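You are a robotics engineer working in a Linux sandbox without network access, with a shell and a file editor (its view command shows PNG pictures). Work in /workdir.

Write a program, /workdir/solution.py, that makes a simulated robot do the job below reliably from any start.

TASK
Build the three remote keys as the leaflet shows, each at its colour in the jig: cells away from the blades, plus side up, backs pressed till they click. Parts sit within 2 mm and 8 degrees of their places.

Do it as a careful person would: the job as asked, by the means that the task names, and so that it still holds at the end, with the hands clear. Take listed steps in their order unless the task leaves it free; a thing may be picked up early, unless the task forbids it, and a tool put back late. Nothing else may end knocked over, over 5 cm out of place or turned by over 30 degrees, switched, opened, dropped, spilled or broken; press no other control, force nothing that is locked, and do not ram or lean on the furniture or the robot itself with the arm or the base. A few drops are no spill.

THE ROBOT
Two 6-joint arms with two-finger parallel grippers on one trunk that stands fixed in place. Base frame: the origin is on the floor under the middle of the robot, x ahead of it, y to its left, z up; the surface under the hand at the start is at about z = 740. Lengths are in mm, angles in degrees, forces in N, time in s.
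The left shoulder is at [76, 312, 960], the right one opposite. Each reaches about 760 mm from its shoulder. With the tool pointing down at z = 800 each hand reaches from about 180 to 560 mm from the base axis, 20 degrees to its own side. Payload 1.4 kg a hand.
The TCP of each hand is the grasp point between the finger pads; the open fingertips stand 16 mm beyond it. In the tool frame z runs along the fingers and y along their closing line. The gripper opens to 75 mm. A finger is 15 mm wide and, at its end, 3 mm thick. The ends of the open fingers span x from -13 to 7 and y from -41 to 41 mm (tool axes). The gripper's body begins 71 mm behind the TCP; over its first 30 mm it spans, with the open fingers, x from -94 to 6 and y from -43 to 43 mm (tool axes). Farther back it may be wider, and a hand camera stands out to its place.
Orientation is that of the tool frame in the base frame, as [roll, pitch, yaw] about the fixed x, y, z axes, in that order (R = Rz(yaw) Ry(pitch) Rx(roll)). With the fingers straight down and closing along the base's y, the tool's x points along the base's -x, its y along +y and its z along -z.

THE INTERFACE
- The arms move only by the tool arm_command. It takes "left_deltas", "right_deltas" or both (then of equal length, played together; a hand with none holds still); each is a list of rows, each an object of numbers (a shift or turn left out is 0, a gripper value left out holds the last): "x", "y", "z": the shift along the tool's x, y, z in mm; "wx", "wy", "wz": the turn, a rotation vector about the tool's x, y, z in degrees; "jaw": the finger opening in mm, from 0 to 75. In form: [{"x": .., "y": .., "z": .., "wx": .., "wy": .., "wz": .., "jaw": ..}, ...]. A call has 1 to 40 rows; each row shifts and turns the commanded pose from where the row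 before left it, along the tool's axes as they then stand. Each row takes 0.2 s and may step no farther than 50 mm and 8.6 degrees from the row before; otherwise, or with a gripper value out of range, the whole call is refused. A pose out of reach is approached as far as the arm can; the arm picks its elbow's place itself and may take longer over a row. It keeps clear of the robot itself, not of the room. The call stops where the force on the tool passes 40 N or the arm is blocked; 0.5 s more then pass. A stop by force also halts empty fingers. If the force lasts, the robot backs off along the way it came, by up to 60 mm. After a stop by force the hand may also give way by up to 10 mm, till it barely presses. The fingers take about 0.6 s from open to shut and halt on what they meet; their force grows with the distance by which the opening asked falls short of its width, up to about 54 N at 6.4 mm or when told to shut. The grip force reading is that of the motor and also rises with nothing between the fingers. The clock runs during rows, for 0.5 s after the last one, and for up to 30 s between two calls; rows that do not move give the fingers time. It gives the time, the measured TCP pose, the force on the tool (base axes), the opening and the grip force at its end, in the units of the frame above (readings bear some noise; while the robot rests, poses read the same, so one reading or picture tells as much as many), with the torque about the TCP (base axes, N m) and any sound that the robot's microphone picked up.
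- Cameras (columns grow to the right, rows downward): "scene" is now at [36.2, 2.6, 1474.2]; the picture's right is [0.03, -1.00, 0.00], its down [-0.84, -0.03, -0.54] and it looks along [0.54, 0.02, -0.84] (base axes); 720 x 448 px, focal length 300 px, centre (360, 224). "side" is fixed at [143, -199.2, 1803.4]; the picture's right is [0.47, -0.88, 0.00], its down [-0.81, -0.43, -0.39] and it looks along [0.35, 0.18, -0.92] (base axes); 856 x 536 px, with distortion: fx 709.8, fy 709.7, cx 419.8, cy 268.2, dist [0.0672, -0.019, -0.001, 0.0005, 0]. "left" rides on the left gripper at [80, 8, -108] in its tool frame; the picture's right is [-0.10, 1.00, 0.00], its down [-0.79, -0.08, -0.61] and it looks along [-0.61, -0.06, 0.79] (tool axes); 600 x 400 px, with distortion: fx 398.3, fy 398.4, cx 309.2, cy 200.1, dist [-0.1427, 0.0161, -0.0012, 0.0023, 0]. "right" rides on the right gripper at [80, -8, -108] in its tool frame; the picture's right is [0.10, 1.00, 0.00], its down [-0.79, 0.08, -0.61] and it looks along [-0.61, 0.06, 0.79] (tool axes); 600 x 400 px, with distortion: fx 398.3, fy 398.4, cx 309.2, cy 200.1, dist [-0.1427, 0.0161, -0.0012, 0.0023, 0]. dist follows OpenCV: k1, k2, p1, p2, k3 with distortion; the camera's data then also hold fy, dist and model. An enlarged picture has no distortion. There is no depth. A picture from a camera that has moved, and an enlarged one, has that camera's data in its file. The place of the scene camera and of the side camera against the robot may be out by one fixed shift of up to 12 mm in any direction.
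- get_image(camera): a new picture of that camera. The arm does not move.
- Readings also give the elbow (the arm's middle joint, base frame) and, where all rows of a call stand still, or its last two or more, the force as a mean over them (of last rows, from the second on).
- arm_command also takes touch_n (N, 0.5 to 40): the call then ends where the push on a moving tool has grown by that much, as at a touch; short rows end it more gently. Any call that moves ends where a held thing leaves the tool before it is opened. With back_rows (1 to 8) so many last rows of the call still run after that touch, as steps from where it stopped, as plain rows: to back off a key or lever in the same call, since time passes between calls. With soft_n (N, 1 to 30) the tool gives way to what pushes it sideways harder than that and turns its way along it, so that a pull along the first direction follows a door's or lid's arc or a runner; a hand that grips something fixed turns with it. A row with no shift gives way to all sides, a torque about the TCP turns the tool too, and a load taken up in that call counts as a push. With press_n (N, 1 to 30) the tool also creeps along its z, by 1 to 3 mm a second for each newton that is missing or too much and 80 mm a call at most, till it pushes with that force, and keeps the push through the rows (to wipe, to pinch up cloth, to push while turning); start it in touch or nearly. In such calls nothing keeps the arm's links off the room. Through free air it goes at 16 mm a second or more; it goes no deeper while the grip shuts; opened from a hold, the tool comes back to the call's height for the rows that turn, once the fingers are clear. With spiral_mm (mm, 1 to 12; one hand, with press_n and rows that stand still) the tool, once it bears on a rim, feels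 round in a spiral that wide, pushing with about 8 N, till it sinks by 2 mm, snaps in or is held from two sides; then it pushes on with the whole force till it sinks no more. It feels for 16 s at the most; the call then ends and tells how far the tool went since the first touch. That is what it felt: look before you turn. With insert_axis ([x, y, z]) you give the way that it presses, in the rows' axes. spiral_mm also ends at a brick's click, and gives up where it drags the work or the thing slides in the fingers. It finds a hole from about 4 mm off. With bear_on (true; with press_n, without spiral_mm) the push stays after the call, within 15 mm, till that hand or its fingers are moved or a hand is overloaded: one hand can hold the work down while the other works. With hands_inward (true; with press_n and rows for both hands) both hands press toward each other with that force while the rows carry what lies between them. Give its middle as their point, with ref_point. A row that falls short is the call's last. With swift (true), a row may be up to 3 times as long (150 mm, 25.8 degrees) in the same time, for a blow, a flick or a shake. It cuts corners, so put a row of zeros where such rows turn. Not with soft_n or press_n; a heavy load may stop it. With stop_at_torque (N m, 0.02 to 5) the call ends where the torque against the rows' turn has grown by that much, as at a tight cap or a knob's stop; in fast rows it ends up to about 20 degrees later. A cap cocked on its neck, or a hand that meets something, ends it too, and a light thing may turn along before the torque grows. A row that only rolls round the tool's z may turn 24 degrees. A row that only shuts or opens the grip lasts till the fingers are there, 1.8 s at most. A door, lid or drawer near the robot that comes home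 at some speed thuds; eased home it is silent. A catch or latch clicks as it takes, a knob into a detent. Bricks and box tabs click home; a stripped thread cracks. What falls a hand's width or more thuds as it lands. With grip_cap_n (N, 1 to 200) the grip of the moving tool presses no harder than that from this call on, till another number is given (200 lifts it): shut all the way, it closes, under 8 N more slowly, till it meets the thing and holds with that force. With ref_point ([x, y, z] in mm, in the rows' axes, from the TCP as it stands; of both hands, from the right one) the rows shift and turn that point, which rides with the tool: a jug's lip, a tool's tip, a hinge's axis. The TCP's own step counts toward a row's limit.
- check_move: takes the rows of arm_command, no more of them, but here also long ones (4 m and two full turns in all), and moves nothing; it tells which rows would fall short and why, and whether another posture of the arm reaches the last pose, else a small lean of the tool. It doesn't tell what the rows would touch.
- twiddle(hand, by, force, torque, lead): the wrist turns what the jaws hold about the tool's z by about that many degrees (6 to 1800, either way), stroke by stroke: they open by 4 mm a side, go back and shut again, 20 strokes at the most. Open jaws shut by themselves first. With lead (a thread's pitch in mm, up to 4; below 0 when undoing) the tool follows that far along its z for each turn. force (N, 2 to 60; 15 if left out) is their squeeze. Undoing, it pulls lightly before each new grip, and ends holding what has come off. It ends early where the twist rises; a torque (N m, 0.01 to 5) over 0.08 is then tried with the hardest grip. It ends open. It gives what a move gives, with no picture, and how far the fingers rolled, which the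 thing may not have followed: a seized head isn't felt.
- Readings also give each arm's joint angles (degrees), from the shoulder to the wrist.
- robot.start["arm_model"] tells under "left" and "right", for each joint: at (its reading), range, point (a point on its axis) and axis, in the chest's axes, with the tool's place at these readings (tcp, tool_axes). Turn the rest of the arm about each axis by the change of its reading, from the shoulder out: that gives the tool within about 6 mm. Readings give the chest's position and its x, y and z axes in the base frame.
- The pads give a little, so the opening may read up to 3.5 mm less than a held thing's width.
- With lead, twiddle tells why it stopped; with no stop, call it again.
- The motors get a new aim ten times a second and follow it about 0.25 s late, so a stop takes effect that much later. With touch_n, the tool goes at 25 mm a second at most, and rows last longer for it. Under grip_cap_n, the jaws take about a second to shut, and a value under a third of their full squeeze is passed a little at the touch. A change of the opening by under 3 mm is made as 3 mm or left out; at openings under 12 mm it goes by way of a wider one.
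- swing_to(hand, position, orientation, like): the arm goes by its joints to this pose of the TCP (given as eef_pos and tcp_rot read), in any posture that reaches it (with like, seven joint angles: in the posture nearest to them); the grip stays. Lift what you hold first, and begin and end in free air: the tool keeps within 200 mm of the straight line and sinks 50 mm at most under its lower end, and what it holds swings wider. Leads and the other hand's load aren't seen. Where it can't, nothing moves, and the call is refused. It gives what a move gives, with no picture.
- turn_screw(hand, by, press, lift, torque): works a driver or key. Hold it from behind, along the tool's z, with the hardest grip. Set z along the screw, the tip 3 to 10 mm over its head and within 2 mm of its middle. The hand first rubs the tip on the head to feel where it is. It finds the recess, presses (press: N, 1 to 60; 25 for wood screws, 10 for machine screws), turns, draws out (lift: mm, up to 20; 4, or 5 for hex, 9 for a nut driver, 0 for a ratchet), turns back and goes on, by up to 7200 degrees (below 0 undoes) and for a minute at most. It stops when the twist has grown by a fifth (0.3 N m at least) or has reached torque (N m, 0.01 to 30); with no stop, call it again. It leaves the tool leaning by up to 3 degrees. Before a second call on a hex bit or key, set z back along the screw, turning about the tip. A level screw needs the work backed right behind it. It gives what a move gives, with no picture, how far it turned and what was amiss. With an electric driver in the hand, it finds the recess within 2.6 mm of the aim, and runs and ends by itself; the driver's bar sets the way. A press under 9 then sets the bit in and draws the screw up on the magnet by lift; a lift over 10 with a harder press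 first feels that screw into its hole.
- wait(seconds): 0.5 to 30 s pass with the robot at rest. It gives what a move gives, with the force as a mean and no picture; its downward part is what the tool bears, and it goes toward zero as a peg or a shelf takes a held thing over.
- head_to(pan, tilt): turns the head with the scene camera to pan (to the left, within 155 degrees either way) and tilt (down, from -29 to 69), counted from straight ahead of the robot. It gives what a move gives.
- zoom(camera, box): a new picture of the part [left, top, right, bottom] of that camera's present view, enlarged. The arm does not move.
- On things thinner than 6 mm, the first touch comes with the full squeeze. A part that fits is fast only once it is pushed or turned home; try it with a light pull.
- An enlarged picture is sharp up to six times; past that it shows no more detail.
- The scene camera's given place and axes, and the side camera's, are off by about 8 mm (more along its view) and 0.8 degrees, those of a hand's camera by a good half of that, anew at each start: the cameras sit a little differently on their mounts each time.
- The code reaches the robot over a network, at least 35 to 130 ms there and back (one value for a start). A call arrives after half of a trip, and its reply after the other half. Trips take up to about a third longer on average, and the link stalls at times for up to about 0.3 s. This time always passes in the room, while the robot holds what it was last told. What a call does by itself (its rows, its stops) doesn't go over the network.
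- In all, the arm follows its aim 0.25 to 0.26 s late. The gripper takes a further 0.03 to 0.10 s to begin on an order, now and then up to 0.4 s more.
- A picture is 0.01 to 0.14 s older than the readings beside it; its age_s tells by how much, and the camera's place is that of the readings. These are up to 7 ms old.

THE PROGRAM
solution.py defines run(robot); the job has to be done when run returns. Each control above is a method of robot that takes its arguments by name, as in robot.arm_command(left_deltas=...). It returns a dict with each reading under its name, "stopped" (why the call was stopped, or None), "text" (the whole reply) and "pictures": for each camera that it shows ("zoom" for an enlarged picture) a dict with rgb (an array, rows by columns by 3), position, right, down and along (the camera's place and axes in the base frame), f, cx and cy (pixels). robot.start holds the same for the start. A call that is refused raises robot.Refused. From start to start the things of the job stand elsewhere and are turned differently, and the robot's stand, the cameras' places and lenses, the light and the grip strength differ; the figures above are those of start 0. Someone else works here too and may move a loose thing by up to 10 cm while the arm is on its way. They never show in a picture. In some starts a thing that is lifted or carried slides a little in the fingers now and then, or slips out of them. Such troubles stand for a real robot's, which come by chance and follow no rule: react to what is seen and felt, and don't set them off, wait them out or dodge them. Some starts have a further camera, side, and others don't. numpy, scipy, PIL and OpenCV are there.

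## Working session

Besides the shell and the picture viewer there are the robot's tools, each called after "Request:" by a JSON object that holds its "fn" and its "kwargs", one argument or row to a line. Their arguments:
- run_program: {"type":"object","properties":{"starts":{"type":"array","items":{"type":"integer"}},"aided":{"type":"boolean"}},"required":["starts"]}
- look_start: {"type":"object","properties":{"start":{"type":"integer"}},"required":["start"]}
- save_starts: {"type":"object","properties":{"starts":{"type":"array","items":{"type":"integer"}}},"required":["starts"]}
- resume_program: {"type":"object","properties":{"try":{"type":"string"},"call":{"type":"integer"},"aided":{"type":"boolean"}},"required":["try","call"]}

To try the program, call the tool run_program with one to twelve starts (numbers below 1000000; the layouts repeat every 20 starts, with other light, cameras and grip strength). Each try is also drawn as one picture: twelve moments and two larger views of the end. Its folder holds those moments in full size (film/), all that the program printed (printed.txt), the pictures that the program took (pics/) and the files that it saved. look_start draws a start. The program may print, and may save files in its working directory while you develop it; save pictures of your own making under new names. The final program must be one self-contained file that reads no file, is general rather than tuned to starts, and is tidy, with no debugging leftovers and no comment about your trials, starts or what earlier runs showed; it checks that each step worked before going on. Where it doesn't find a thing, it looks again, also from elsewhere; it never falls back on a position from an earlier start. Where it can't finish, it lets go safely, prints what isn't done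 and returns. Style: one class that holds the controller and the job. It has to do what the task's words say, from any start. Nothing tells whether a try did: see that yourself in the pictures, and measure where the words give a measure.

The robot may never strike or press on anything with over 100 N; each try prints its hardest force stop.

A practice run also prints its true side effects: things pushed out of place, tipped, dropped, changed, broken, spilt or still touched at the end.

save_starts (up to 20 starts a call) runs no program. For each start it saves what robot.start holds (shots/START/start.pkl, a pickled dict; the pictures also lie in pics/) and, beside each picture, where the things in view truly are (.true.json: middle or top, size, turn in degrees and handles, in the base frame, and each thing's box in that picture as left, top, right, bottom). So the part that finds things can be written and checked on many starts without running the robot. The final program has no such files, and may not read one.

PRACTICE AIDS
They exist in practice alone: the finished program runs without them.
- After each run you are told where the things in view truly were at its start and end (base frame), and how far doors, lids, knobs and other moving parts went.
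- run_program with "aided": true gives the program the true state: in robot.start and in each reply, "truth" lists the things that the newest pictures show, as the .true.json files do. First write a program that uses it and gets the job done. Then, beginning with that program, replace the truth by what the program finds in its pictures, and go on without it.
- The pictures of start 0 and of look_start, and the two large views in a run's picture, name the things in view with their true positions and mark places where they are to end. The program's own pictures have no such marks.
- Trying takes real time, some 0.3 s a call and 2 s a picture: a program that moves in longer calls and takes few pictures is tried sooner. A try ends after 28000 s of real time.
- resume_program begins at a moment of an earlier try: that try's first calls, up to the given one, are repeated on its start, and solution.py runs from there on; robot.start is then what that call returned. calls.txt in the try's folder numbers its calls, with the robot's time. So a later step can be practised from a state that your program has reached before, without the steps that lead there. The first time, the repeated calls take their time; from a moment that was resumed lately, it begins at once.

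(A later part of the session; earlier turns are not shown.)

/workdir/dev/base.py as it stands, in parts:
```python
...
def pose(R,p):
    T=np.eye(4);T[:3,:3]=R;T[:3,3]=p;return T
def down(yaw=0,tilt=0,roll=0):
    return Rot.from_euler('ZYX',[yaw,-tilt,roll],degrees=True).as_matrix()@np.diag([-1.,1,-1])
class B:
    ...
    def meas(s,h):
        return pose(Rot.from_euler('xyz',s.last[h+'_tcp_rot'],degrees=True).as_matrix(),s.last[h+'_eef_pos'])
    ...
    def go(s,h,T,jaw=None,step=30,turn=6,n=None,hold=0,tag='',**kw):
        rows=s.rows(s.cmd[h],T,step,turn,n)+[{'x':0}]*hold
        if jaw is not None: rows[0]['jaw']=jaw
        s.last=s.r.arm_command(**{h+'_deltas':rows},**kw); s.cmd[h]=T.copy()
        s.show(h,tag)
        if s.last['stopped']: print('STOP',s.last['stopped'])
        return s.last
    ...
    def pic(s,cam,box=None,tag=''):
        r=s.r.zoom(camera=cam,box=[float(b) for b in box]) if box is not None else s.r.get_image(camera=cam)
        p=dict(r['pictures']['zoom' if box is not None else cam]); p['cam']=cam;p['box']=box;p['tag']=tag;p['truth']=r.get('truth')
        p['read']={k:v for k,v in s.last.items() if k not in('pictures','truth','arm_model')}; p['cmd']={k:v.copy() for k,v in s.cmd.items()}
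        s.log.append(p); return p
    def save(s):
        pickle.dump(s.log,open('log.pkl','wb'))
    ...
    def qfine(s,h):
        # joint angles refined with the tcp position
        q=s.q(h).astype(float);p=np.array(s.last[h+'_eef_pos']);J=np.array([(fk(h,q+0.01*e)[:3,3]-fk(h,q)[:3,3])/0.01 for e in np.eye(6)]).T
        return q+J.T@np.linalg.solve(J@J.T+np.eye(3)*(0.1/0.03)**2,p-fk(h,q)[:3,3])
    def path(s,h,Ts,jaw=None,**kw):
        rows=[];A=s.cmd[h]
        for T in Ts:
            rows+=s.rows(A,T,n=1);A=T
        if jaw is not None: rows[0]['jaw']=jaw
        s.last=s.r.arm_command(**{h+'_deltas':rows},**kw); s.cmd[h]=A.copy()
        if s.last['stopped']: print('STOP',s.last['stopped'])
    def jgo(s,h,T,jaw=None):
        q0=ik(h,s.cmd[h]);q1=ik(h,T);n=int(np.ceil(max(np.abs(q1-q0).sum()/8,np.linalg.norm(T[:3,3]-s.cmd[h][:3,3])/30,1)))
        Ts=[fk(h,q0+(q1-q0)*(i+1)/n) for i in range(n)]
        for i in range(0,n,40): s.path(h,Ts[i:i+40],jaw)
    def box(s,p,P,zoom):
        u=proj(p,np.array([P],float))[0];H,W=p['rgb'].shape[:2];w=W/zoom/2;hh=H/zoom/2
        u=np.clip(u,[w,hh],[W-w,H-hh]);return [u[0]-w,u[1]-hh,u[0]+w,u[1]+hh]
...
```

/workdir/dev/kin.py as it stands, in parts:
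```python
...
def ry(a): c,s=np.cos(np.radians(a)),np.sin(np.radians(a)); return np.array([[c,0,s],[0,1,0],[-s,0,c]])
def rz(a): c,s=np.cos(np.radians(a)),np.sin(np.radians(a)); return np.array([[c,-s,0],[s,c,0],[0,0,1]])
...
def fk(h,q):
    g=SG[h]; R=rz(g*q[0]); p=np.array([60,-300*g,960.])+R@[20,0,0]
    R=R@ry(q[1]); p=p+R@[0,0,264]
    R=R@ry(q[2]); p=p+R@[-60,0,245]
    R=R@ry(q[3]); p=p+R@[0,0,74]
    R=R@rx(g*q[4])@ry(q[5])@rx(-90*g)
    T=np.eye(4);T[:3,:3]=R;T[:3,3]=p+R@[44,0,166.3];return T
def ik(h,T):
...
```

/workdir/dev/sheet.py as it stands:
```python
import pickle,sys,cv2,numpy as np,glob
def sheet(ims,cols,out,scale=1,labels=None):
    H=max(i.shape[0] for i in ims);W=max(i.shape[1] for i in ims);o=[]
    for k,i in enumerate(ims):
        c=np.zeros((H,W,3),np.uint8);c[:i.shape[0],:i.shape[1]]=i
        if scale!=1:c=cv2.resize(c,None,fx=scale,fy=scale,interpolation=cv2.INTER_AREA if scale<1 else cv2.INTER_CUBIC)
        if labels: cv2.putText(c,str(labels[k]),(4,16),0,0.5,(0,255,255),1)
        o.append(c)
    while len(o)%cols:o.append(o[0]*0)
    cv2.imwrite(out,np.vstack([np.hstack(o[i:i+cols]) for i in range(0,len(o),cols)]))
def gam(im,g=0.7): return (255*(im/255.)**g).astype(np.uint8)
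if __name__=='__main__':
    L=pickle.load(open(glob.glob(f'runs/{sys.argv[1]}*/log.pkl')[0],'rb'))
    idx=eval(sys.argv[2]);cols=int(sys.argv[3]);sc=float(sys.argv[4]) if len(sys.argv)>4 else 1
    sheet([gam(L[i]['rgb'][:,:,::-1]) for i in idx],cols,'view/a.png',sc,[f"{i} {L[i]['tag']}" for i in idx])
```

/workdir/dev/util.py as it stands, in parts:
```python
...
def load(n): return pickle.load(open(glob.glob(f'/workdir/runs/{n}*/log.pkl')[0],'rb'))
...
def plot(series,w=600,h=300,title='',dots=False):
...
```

Request:
{"fn": "run_program", "kwargs": {
  "starts": [1]
}}

```text
start 1: the program ran to its end; ended at 339 s after 201 calls; force stops 0; side effects: none; picture: runs/007_start1/film.png
truly, at the start (base frame, mm): key shell middle [489.0, 237.0, 759.0], turned -87.0 degrees; circuit board middle [478.0, -195.0, 759.0], turned -90.0 degrees; coin cell middle [572.0, 281.0, 748.0], turned -83.0 degrees; key shell middle [493.0, 167.0, 759.0], turned -90.0 degrees; circuit board middle [478.0, -259.0, 759.0], turned -90.0 degrees; coin cell middle [575.0, 240.0, 748.0], turned -93.0 degrees; key shell middle [489.0, 297.0, 759.0], turned -89.0 degrees; circuit board middle [481.0, -319.0, 759.0], turned -92.0 degrees; coin cell middle [591.0, 178.0, 753.0], turned -85.0 degrees; key back middle [568.0, -407.0, 744.0], turned -6.0 degrees; key back middle [568.0, -195.0, 754.0], turned -90.0 degrees; key back middle [668.0, -314.0, 744.0], turned -23.0 degrees
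truly, at the end (base frame, mm): key shell middle [489.0, 237.0, 759.0], turned -87.0 degrees; circuit board middle [478.0, -195.0, 759.0], turned -90.0 degrees; coin cell middle [572.0, 281.0, 748.0], turned -83.0 degrees; key shell middle [493.0, 167.0, 759.0], turned -90.0 degrees; circuit board middle [478.0, -259.0, 759.0], turned -90.0 degrees; coin cell middle [575.0, 240.0, 748.0], turned -93.0 degrees; key shell middle [489.0, 297.0, 759.0], turned -89.0 degrees; circuit board middle [481.0, -319.0, 759.0], turned -92.0 degrees; coin cell middle [591.0, 178.0, 753.0], turned -85.0 degrees; key back middle [568.0, -407.0, 744.0], turned -6.0 degrees; key back middle [568.0, -195.0, 754.0], turned -90.0 degrees; key back middle [668.0, -314.0, 744.0], turned -23.0 degrees; leaflet middle [772.0, -36.0, 873.0], turned -80.0 degrees
```

```bash
cd /workdir; python3 - <<'EOF'
import sys;sys.path.insert(0,'/workdir/dev')
from util import *
r=pickle.load(open(glob.glob('runs/007*/out.pkl')[0],'rb'))
ims=[plot([(np.arange(len(r)),r[:,j])],title=f'J{j+1}') for j in range(9)]
sheet(ims,3,'view/a.png')
EOF
```

```text
(no output)
```

View /workdir/view/a.png

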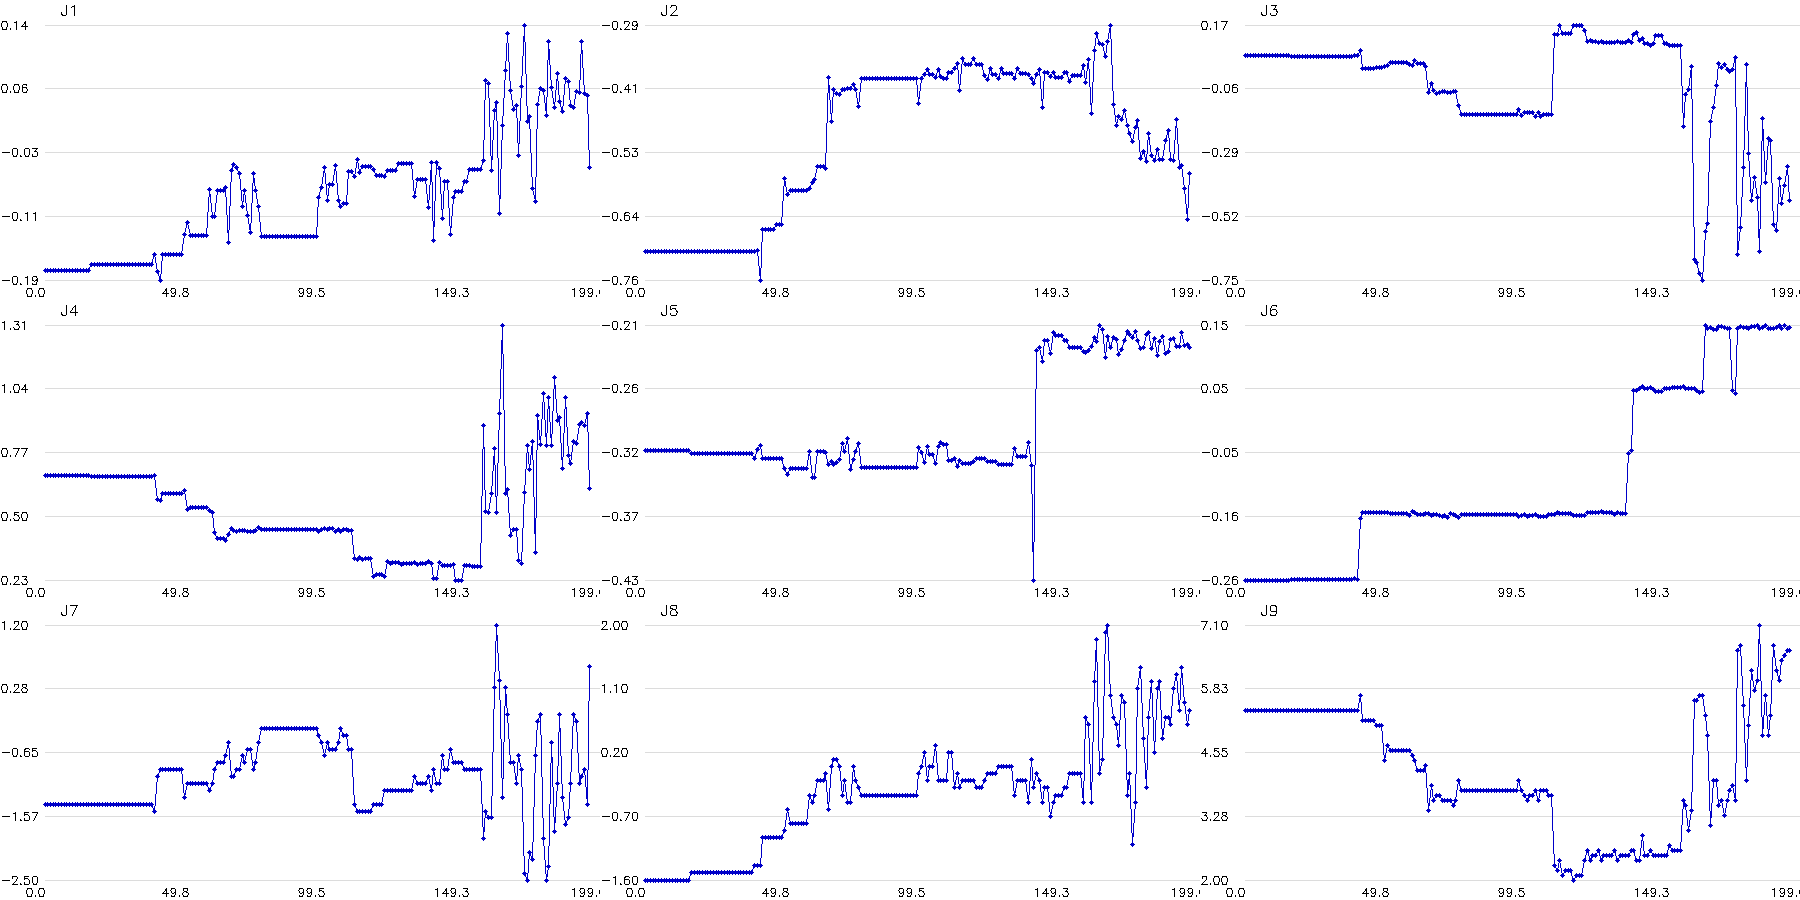

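```bash
cd /workdir; cat > dev/e6.py <<'EOF'
def run(robot):
    b=B(robot);h='right';rec=[]
    for jaw in (75,40,20,0):
        b.go(h,b.cmd[h],jaw=jaw,hold=4) if False else None
        b.last=robot.arm_command(right_deltas=[{'jaw':jaw}],left_deltas=[{'jaw':jaw}])
        b.pic(h,tag=f'jaw{jaw}');b.pic(h,[150,70,450,270],tag=f'jaw{jaw}');b.pic('left',tag=f'jaw{jaw}')
    sp=b.pic('scene')
    c=np.array(sp['position'])
    P=np.array([400,-60,960.]);v=(P-c)/np.linalg.norm(P-c);t=np.degrees(np.arctan2(v[0],-v[2]))
    # tool z perpendicular to the line of sight
    for R,tag in ((down(0,t+60),'x'),(down(90,0,0)@np.eye(3),'y0'),(ry(-(t+60))@down(90,0),'y'),(ry(-(t+60))@down(45,0),'d')):
        T=pose(R,P)
        if ik(h,T) is None: print('no',tag);continue
        print(tag,ik(h,T))
        b.jgo(h,T,jaw=30);b.path(h,[T]*3);b.pic('scene',b.box(sp,P,6),tag=tag)
    # press on the table with shut fingers
    T=pose(down(0,10),[400,-150,800]);b.jgo(h,pose(down(0,10),[400,-150,900]),jaw=0);b.jgo(h,T)
    def note(): rec.append(np.r_[ik(h,b.cmd[h]),b.qfine(h),b.last['right_mean force'],b.last['right_wrist_torque'],b.meas(h)[:3,3]])
    for i in range(22):
        T=T.copy();T[2,3]-=4;b.path(h,[T]*4);note()
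        if i%3==0: b.pic('side',b.box(robot.start['pictures']['side'],T[:3,3]*[1,1,0]+[0,0,740],6),tag='press')
    q=ik(h,T)
    for j in range(6):
        for a in (1,2,1,0,-1,-2,-1,0):
            b.path(h,[fk(h,q+a*np.eye(6)[j]*(0.4 if j<3 else 1))]*4);note()
    b.jgo(h,pose(down(0,10),[400,-150,850]))
    pickle.dump(np.array(rec),open('out.pkl','wb'));b.save()
EOF
cat dev/kin.py dev/base.py dev/e6.py > solution.py
```

```text
(no output)
```

Request:
{"fn": "run_program", "kwargs": {
  "starts": [1]
}}

```text
start 1: the program ran to its end; ended at 162 s after 114 calls; force stops 0; side effects: none; picture: runs/008_start1/film.png
truly, at the start (base frame, mm): key shell middle [489.0, 237.0, 759.0], turned -87.0 degrees; circuit board middle [478.0, -195.0, 759.0], turned -90.0 degrees; coin cell middle [572.0, 281.0, 748.0], turned -83.0 degrees; key shell middle [493.0, 167.0, 759.0], turned -90.0 degrees; circuit board middle [478.0, -259.0, 759.0], turned -90.0 degrees; coin cell middle [575.0, 240.0, 748.0], turned -93.0 degrees; key shell middle [489.0, 297.0, 759.0], turned -89.0 degrees; circuit board middle [481.0, -319.0, 759.0], turned -92.0 degrees; coin cell middle [591.0, 178.0, 753.0], turned -85.0 degrees; key back middle [568.0, -407.0, 744.0], turned -6.0 degrees; key back middle [568.0, -195.0, 754.0], turned -90.0 degrees; key back middle [668.0, -314.0, 744.0], turned -23.0 degrees
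truly, at the end (base frame, mm): key shell middle [489.0, 237.0, 759.0], turned -87.0 degrees; circuit board middle [478.0, -195.0, 759.0], turned -90.0 degrees; coin cell middle [572.0, 281.0, 748.0], turned -83.0 degrees; key shell middle [493.0, 167.0, 759.0], turned -90.0 degrees; circuit board middle [478.0, -259.0, 759.0], turned -90.0 degrees; coin cell middle [575.0, 240.0, 748.0], turned -93.0 degrees; key shell middle [489.0, 297.0, 759.0], turned -89.0 degrees; circuit board middle [481.0, -319.0, 759.0], turned -92.0 degrees; coin cell middle [591.0, 178.0, 753.0], turned -85.0 degrees; key back middle [568.0, -407.0, 744.0], turned -6.0 degrees; key back middle [568.0, -195.0, 754.0], turned -90.0 degrees; key back middle [668.0, -314.0, 744.0], turned -23.0 degrees; leaflet middle [772.0, -36.0, 873.0], turned -80.0 degrees
x [ 54.79  24.44 147.84 -95.09 144.1  -10.43]
y0 [ 39.87  41.31  52.86  85.83  90.   -50.13]
y [  58.34   40.02  137.14 -101.18  147.56 -101.9 ]
d [ 57.75  31.03 141.19 -96.02 146.99 -56.64]
```

```bash
cd /workdir; ls runs; python3 - <<'EOF'
import sys;sys.path.insert(0,'/workdir/dev')
from util import *
d=sorted(glob.glob('runs/*/out.pkl'))[-1]
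r=pickle.load(open(d,'rb'));L=pickle.load(open(d.replace('out','log'),'rb'))
print([ (i,p['tag']) for i,p in enumerate(L)])
for x in r[:22]: print(x[6:12]-x[:6],x[12:15],x[18:])
def jac(h,q):
    T=fk(h,q);J=[]
    for e in np.eye(6):
        U=fk(h,q+1e-3*e);J.append(np.r_[(U[:3,3]-T[:3,3])/1000,Rot.from_matrix(U[:3,:3]@T[:3,:3].T).as_rotvec()]/np.radians(1e-3))
    return np.array(J).T
tau=np.array([jac('right',x[6:12]).T@x[12:18] for x in r]);e=np.radians(r[:,6:12]-r[:,:6])
for j in range(6):
    k=np.polyfit(e[:,j],tau[:,j],1);print(j,k,np.std(tau[:,j]-np.polyval(k,e[:,j])))
idx=[i for i,p in enumerate(L) if p['tag'] in('x','y0','y','d')]
sheet([gam(L[i]['rgb'][:,:,::-1],.6) for i in idx+[4,10]],3,'view/a.png')
EOF
```

```text
002_start12
003_start1
004_start1
005_start1
006_start1
007_start1
008_start1
[(0, 'jaw75'), (1, 'jaw75'), (2, 'jaw75'), (3, 'jaw40'), (4, 'jaw40'), (5, 'jaw40'), (6, 'jaw20'), (7, 'jaw20'), (8, 'jaw20'), (9, 'jaw0'), (10, 'jaw0'), (11, 'jaw0'), (12, ''), (13, 'x'), (14, 'y0'), (15, 'y'), (16, 'd'), (17, 'press'), (18, 'press'), (19, 'press'), (20, 'press'), (21, 'press'), (22, 'press'), (23, 'press'), (24, 'press')]
[  0.96  14.09 -23.24  13.43   4.62  -0.82] [-0.55  0.35  1.71] [ 449.7 -136.6  790.3]
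[  0.94  13.89 -23.42  13.78   4.63  -0.92] [-0.04  0.4   1.35] [ 450.1 -136.7  787.8]
[  0.89  13.69 -23.15  13.67   4.61  -0.92] [-0.34  0.32  1.71] [ 449.6 -137.1  783.5]
[  0.89  13.81 -23.38  13.82   4.61  -0.92] [0.03 0.58 1.59] [ 450.1 -136.9  778.8]
[  0.89  13.6  -23.11  13.76   4.61  -0.82] [-0.71  0.54  1.67] [ 449.5 -137.1  774.6]
[  0.87  13.44 -22.91  13.73   4.61  -0.82] [-1.21 -0.06  1.71] [ 449.  -137.5  770.3]
[  0.73  13.3  -22.64  13.64   4.63  -1.03] [-0.34  0.13  1.52] [ 448.8 -139.   765.6]
[  0.57  12.97 -22.41  13.68   4.62  -1.12] [0.   0.37 1.42] [ 448.7 -140.3  762.4]
[  0.56  12.9  -22.4   13.8    4.62  -1.22] [0.2  0.17 1.38] [ 448.5 -140.6  758.2]
[  0.55  12.51 -22.53  14.37   4.63  -1.23] [-3.71 -1.01  4.3 ] [ 448.4 -140.8  757. ]
[  0.54  11.96 -22.69  15.06   4.63  -1.33] [-1.44  0.34  4.6 ] [ 448.5 -140.9  756.8]
[  0.54  11.37 -22.73  15.67   4.63  -1.33] [-1.96 -0.15  5.84] [ 448.4 -140.9  756.5]
[  0.55  10.86 -22.87  16.32   4.62  -1.32] [-2.44 -0.31  7.82] [ 448.6 -140.7  755.9]
[  0.53  10.3  -22.97  16.95   4.53  -1.43] [-1.2   0.87  8.88] [ 448.6 -140.7  755.7]
[  0.52   9.72 -23.02  17.58   4.54  -1.63] [-0.68  1.46 11.81] [ 448.5 -141.   755.4]
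[  0.53   9.13 -23.09  18.26   4.53  -1.63] [-1.18  0.91 13.1 ] [ 448.4 -141.   755.2]
[  0.53   8.58 -23.18  18.93   4.53  -1.63] [-1.98  0.62 14.01] [ 448.4 -141.   754.9]
[  0.53   7.94 -23.16  19.48   4.53  -1.63] [-2.88  0.09 15.64] [ 448.6 -140.9  754.7]
[  0.54   7.33 -23.19  20.14   4.53  -1.73] [-3.74  0.15 16.91] [ 448.5 -140.9  754.5]
[  0.55   6.73 -23.22  20.78   4.52  -1.72] [-3.18 -0.08 18.79] [ 448.5 -140.8  754.2]
[  0.5    6.13 -23.22  21.37   4.54  -1.93] [-3.92  0.31 20.44] [ 448.6 -141.4  753.9]
[  0.52   5.5  -23.17  21.94   4.54  -1.93] [-2.98  0.46 22.39] [ 448.5 -141.3  753.6]
0 [-9.52  0.58] 0.23390541256438901
1 [ 58.   -14.07] 0.46924231556927415
2 [173.66  68.  ] 0.9627494083977899
3 [ 7.8  -1.67] 0.34081424503799157
4 [ 4.61 -0.37] 0.04917432395416325
5 [4.54 0.11] 0.03570224919687751
```

View /workdir/view/a.png

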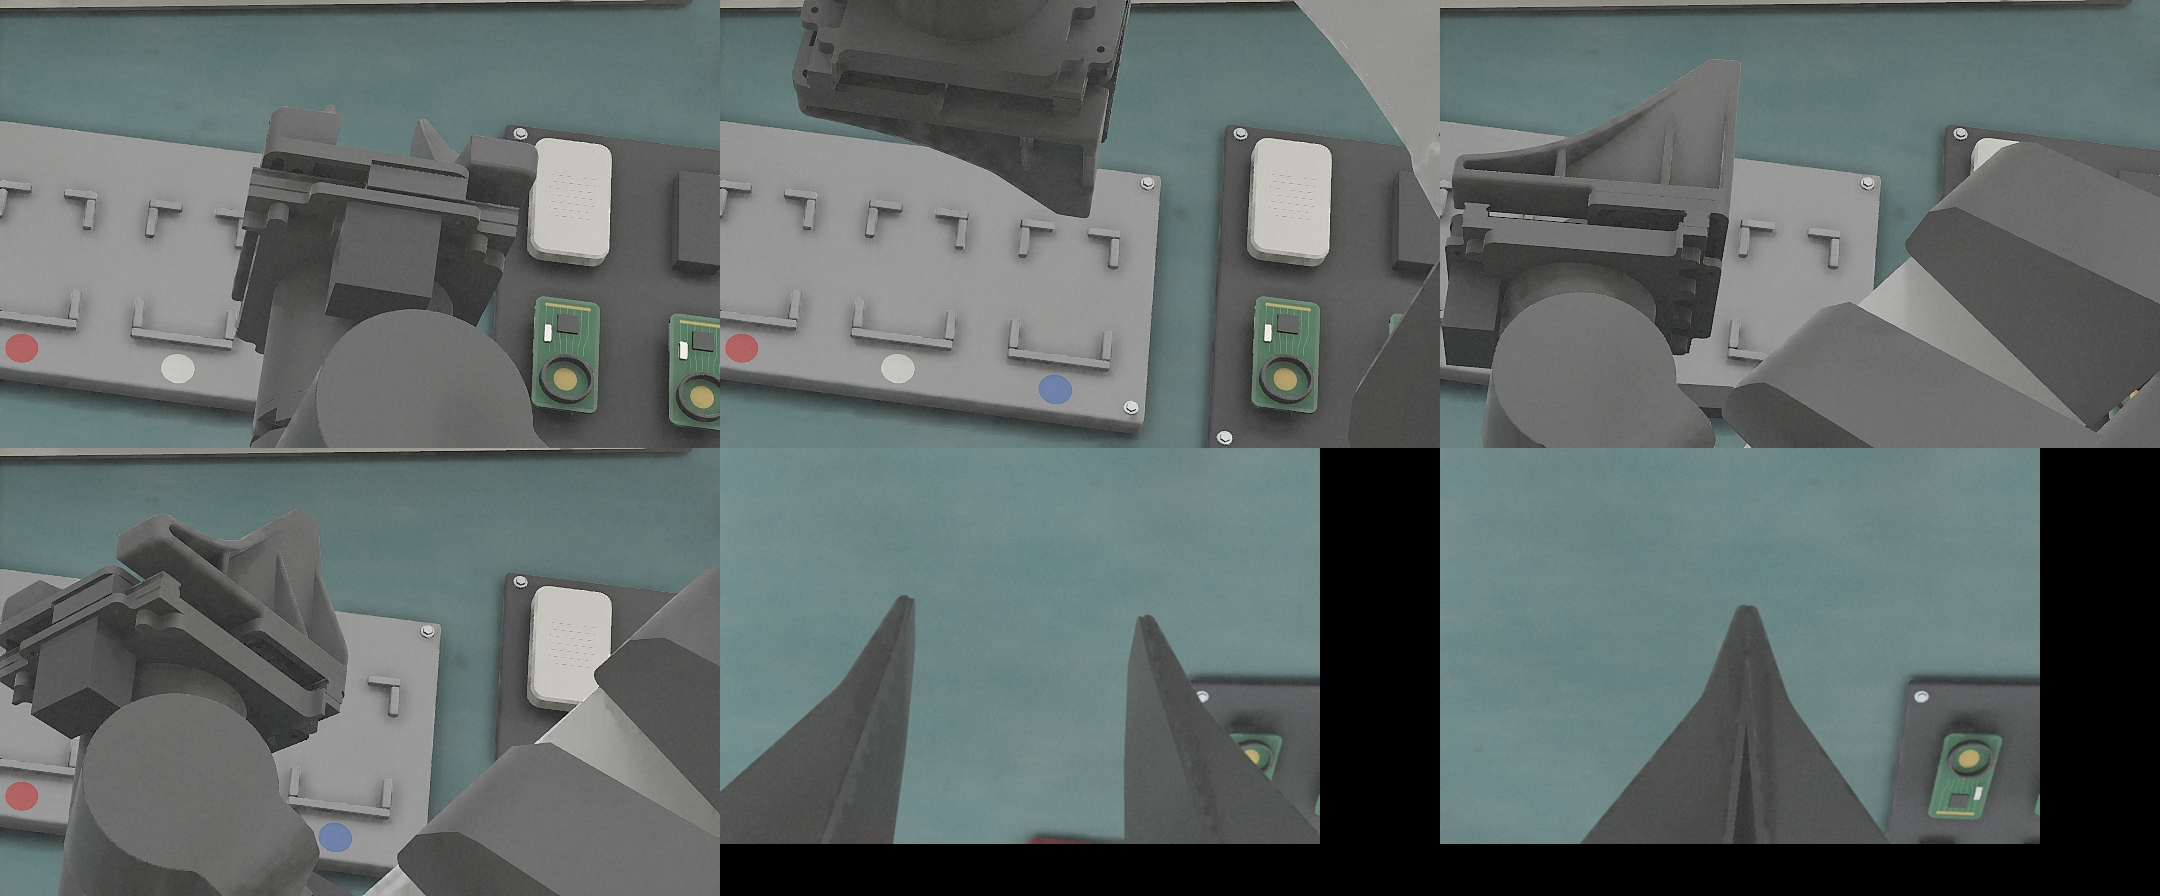

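```bash
cd /workdir; cat > dev/calib_core.py <<'EOF'
# parametric models + bundle adjustment, for measuring the dimensions
import sys;sys.path.insert(0,'/workdir/dev')
from util import *
from scipy.optimize import least_squares
LUM=np.array([1,1,1.])/3**.5
CH={'red':[1,-.5,-.5],'blue':[-.7,-.3,1],'white':[1,1,1],'green':[-.4,1,-.6],'gold':[.9,.3,-.6],'light':[1,1,1],'dark':[-1,-1,-1],'grey':[1,-.2,-.2],'tray':[.3,-1,-1],'redl':[1,.3,.3],'bluel':[.3,.5,1],'whitel':[1,1,1],'ring':[-.3,-1,-.3]}
def rr(L,W,r,z,c,cx=0,cy=0,n=(8,5,2),side=None,inw=False,tag=''):
    out=[]
    for k,(a,b,m) in enumerate(((L,W,n[1]),(W,L,n[0]),(L,W,n[1]),(W,L,n[0]))):
        R=rz(90*k);ln=b-2*r-(1 if r==0 else 0)
        for i in range(m): out.append((R@[a/2,ln*((i+.5)/m-.5),0],R@[0,ln/m/2,0],R@[1,0,0]))
        for i in range(n[2] if r else 0):
            t=90*(i+.5)/n[2];o=rz(t)@[1,0,0];out.append((R@(np.array([a/2-r,b/2-r,0])+r*o),R@rz(t)@[0,r*.15,0],R@o))
    return [(p+[cx,cy,z],t,-o if inw else o,c,side,tag) for p,t,o in out]
def circ(r,z,c,cx=0,cy=0,n=16,side=None,inw=False,tag=''):
    return [(rz(360*i/n)@[r,0,0]+[cx,cy,z],rz(360*i/n)@[0,r*.1,0],rz(360*i/n)@[-1 if inw else 1,0,0],c,side,tag) for i in range(n)]
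def pack(E):
    return dict(P=np.array([e[0] for e in E],float),T=np.array([e[1] for e in E],float),O=np.array([e[2] for e in E],float),C=np.array([np.array(CH[e[3]])/np.linalg.norm(CH[e[3]]) for e in E]),S=np.array([e[4] or 0 for e in E]),tag=np.array([e[5] for e in E]))
def projc(p,X):
    x=X[:,:2]/X[:,2:]
    if 'dist' in p:
        k1,k2,p1,p2,k3=p['dist'];r2=(x**2).sum(1);a,b=x.T;f=1+k1*r2+k2*r2**2+k3*r2**3
        x=np.c_[a*f+2*p1*a*b+p2*(r2+2*a*a),b*f+p1*(r2+2*b*b)+2*p2*a*b]
    return x*[p['f'],p.get('fy',p['f'])]+[p['cx'],p['cy']]
def campose(p):
    R=np.array([p['right'],p['down'],p['along']]).T;U,_,V=np.linalg.svd(R);return pose(U@V,p['position'])
def ap(M,P): return P@M[:3,:3].T+M[:3,3]
def meas(p,M,E,r,off=0.5):
    if 'img' not in p: p['img']=cv2.GaussianBlur(p['rgb'].astype(np.float32),(0,0),.7)
    X=ap(M,E['P']);u=projc(p,X);t=projc(p,ap(M,E['P']+E['T']))-u;o=projc(p,ap(M,E['P']+.1*E['O']))-u
    n=np.c_[t[:,1],-t[:,0]];n/=np.linalg.norm(n,axis=1)[:,None];n*=np.sign((n*o).sum(1))[:,None]
    H,W=p['img'].shape[:2];ok=(u>r+2).all(1)&(u<[W-r-2,H-r-2]).all(1)&(X[:,2]>10)
    facing=-((E['O']@M[:3,:3].T)*X).sum(1)/np.linalg.norm(X,axis=1)
    ok&=(E['S']==0)|(E['S']*facing>0.05)
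    s=np.arange(-r-1,r+1.01,.5);g=u[:,None,None]+s[None,:,None,None]*n[:,None,None]+np.linspace(-.8,.8,5)[None,None,:,None]*t[:,None,None]-off
    g=g.reshape(len(u),-1,2).astype(np.float32)
    v=cv2.remap(p['img'],g[...,0],g[...,1],cv2.INTER_LINEAR).reshape(len(u),len(s),5,3).mean(2)
    v=(v*E['C'][:,None]).sum(2);d=(v[:,:-2]-v[:,2:]);s=s[1:-1]
    k=np.clip((d*np.exp(-.5*(s/r)**2)).argmax(1),1,len(s)-2);i=np.arange(len(u));a,b,c=d[i,k-1],d[i,k],d[i,k+1]
    e=s[k]+.5*np.clip(.5*(a-c)/np.minimum(a-2*b+c,-1e-6),-1,1)
    ok&=(b>3)&(b>=a)&(b>=c)
    return ok,u+e[:,None]*n,n,b
def dT(x): return pose(Rot.from_rotvec(x[3:],degrees=True).as_matrix(),x[:3])
def draw(p,items,sc=2):
    im=cv2.resize(gam(p['rgb'][:,:,::-1]),None,fx=sc,fy=sc,interpolation=cv2.INTER_CUBIC)
    for M,E,ok in items:
        a=projc(p,ap(M,E['P']-E['T']))*sc;b=projc(p,ap(M,E['P']+E['T']))*sc
        for x,y,k in zip(a,b,ok):
            if np.abs(x).max()<5000: cv2.line(im,tuple(((x-.5)*16).astype(int)),tuple(((y-.5)*16).astype(int)),(0,255,255) if k else (255,0,255),1,cv2.LINE_AA,4)
    return im
EOF
python3 - <<'EOF'
import sys;sys.path.insert(0,'/workdir/dev')
from calib_core import *
L=load('004')
sheet([cv2.resize(gam(L[i]['rgb'][:,:,::-1]),None,fx=1.5,fy=1.5,interpolation=cv2.INTER_CUBIC) for i in (2,7,18,20)],2,'view/a.png')
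EOF
```

```text
(no output)
```

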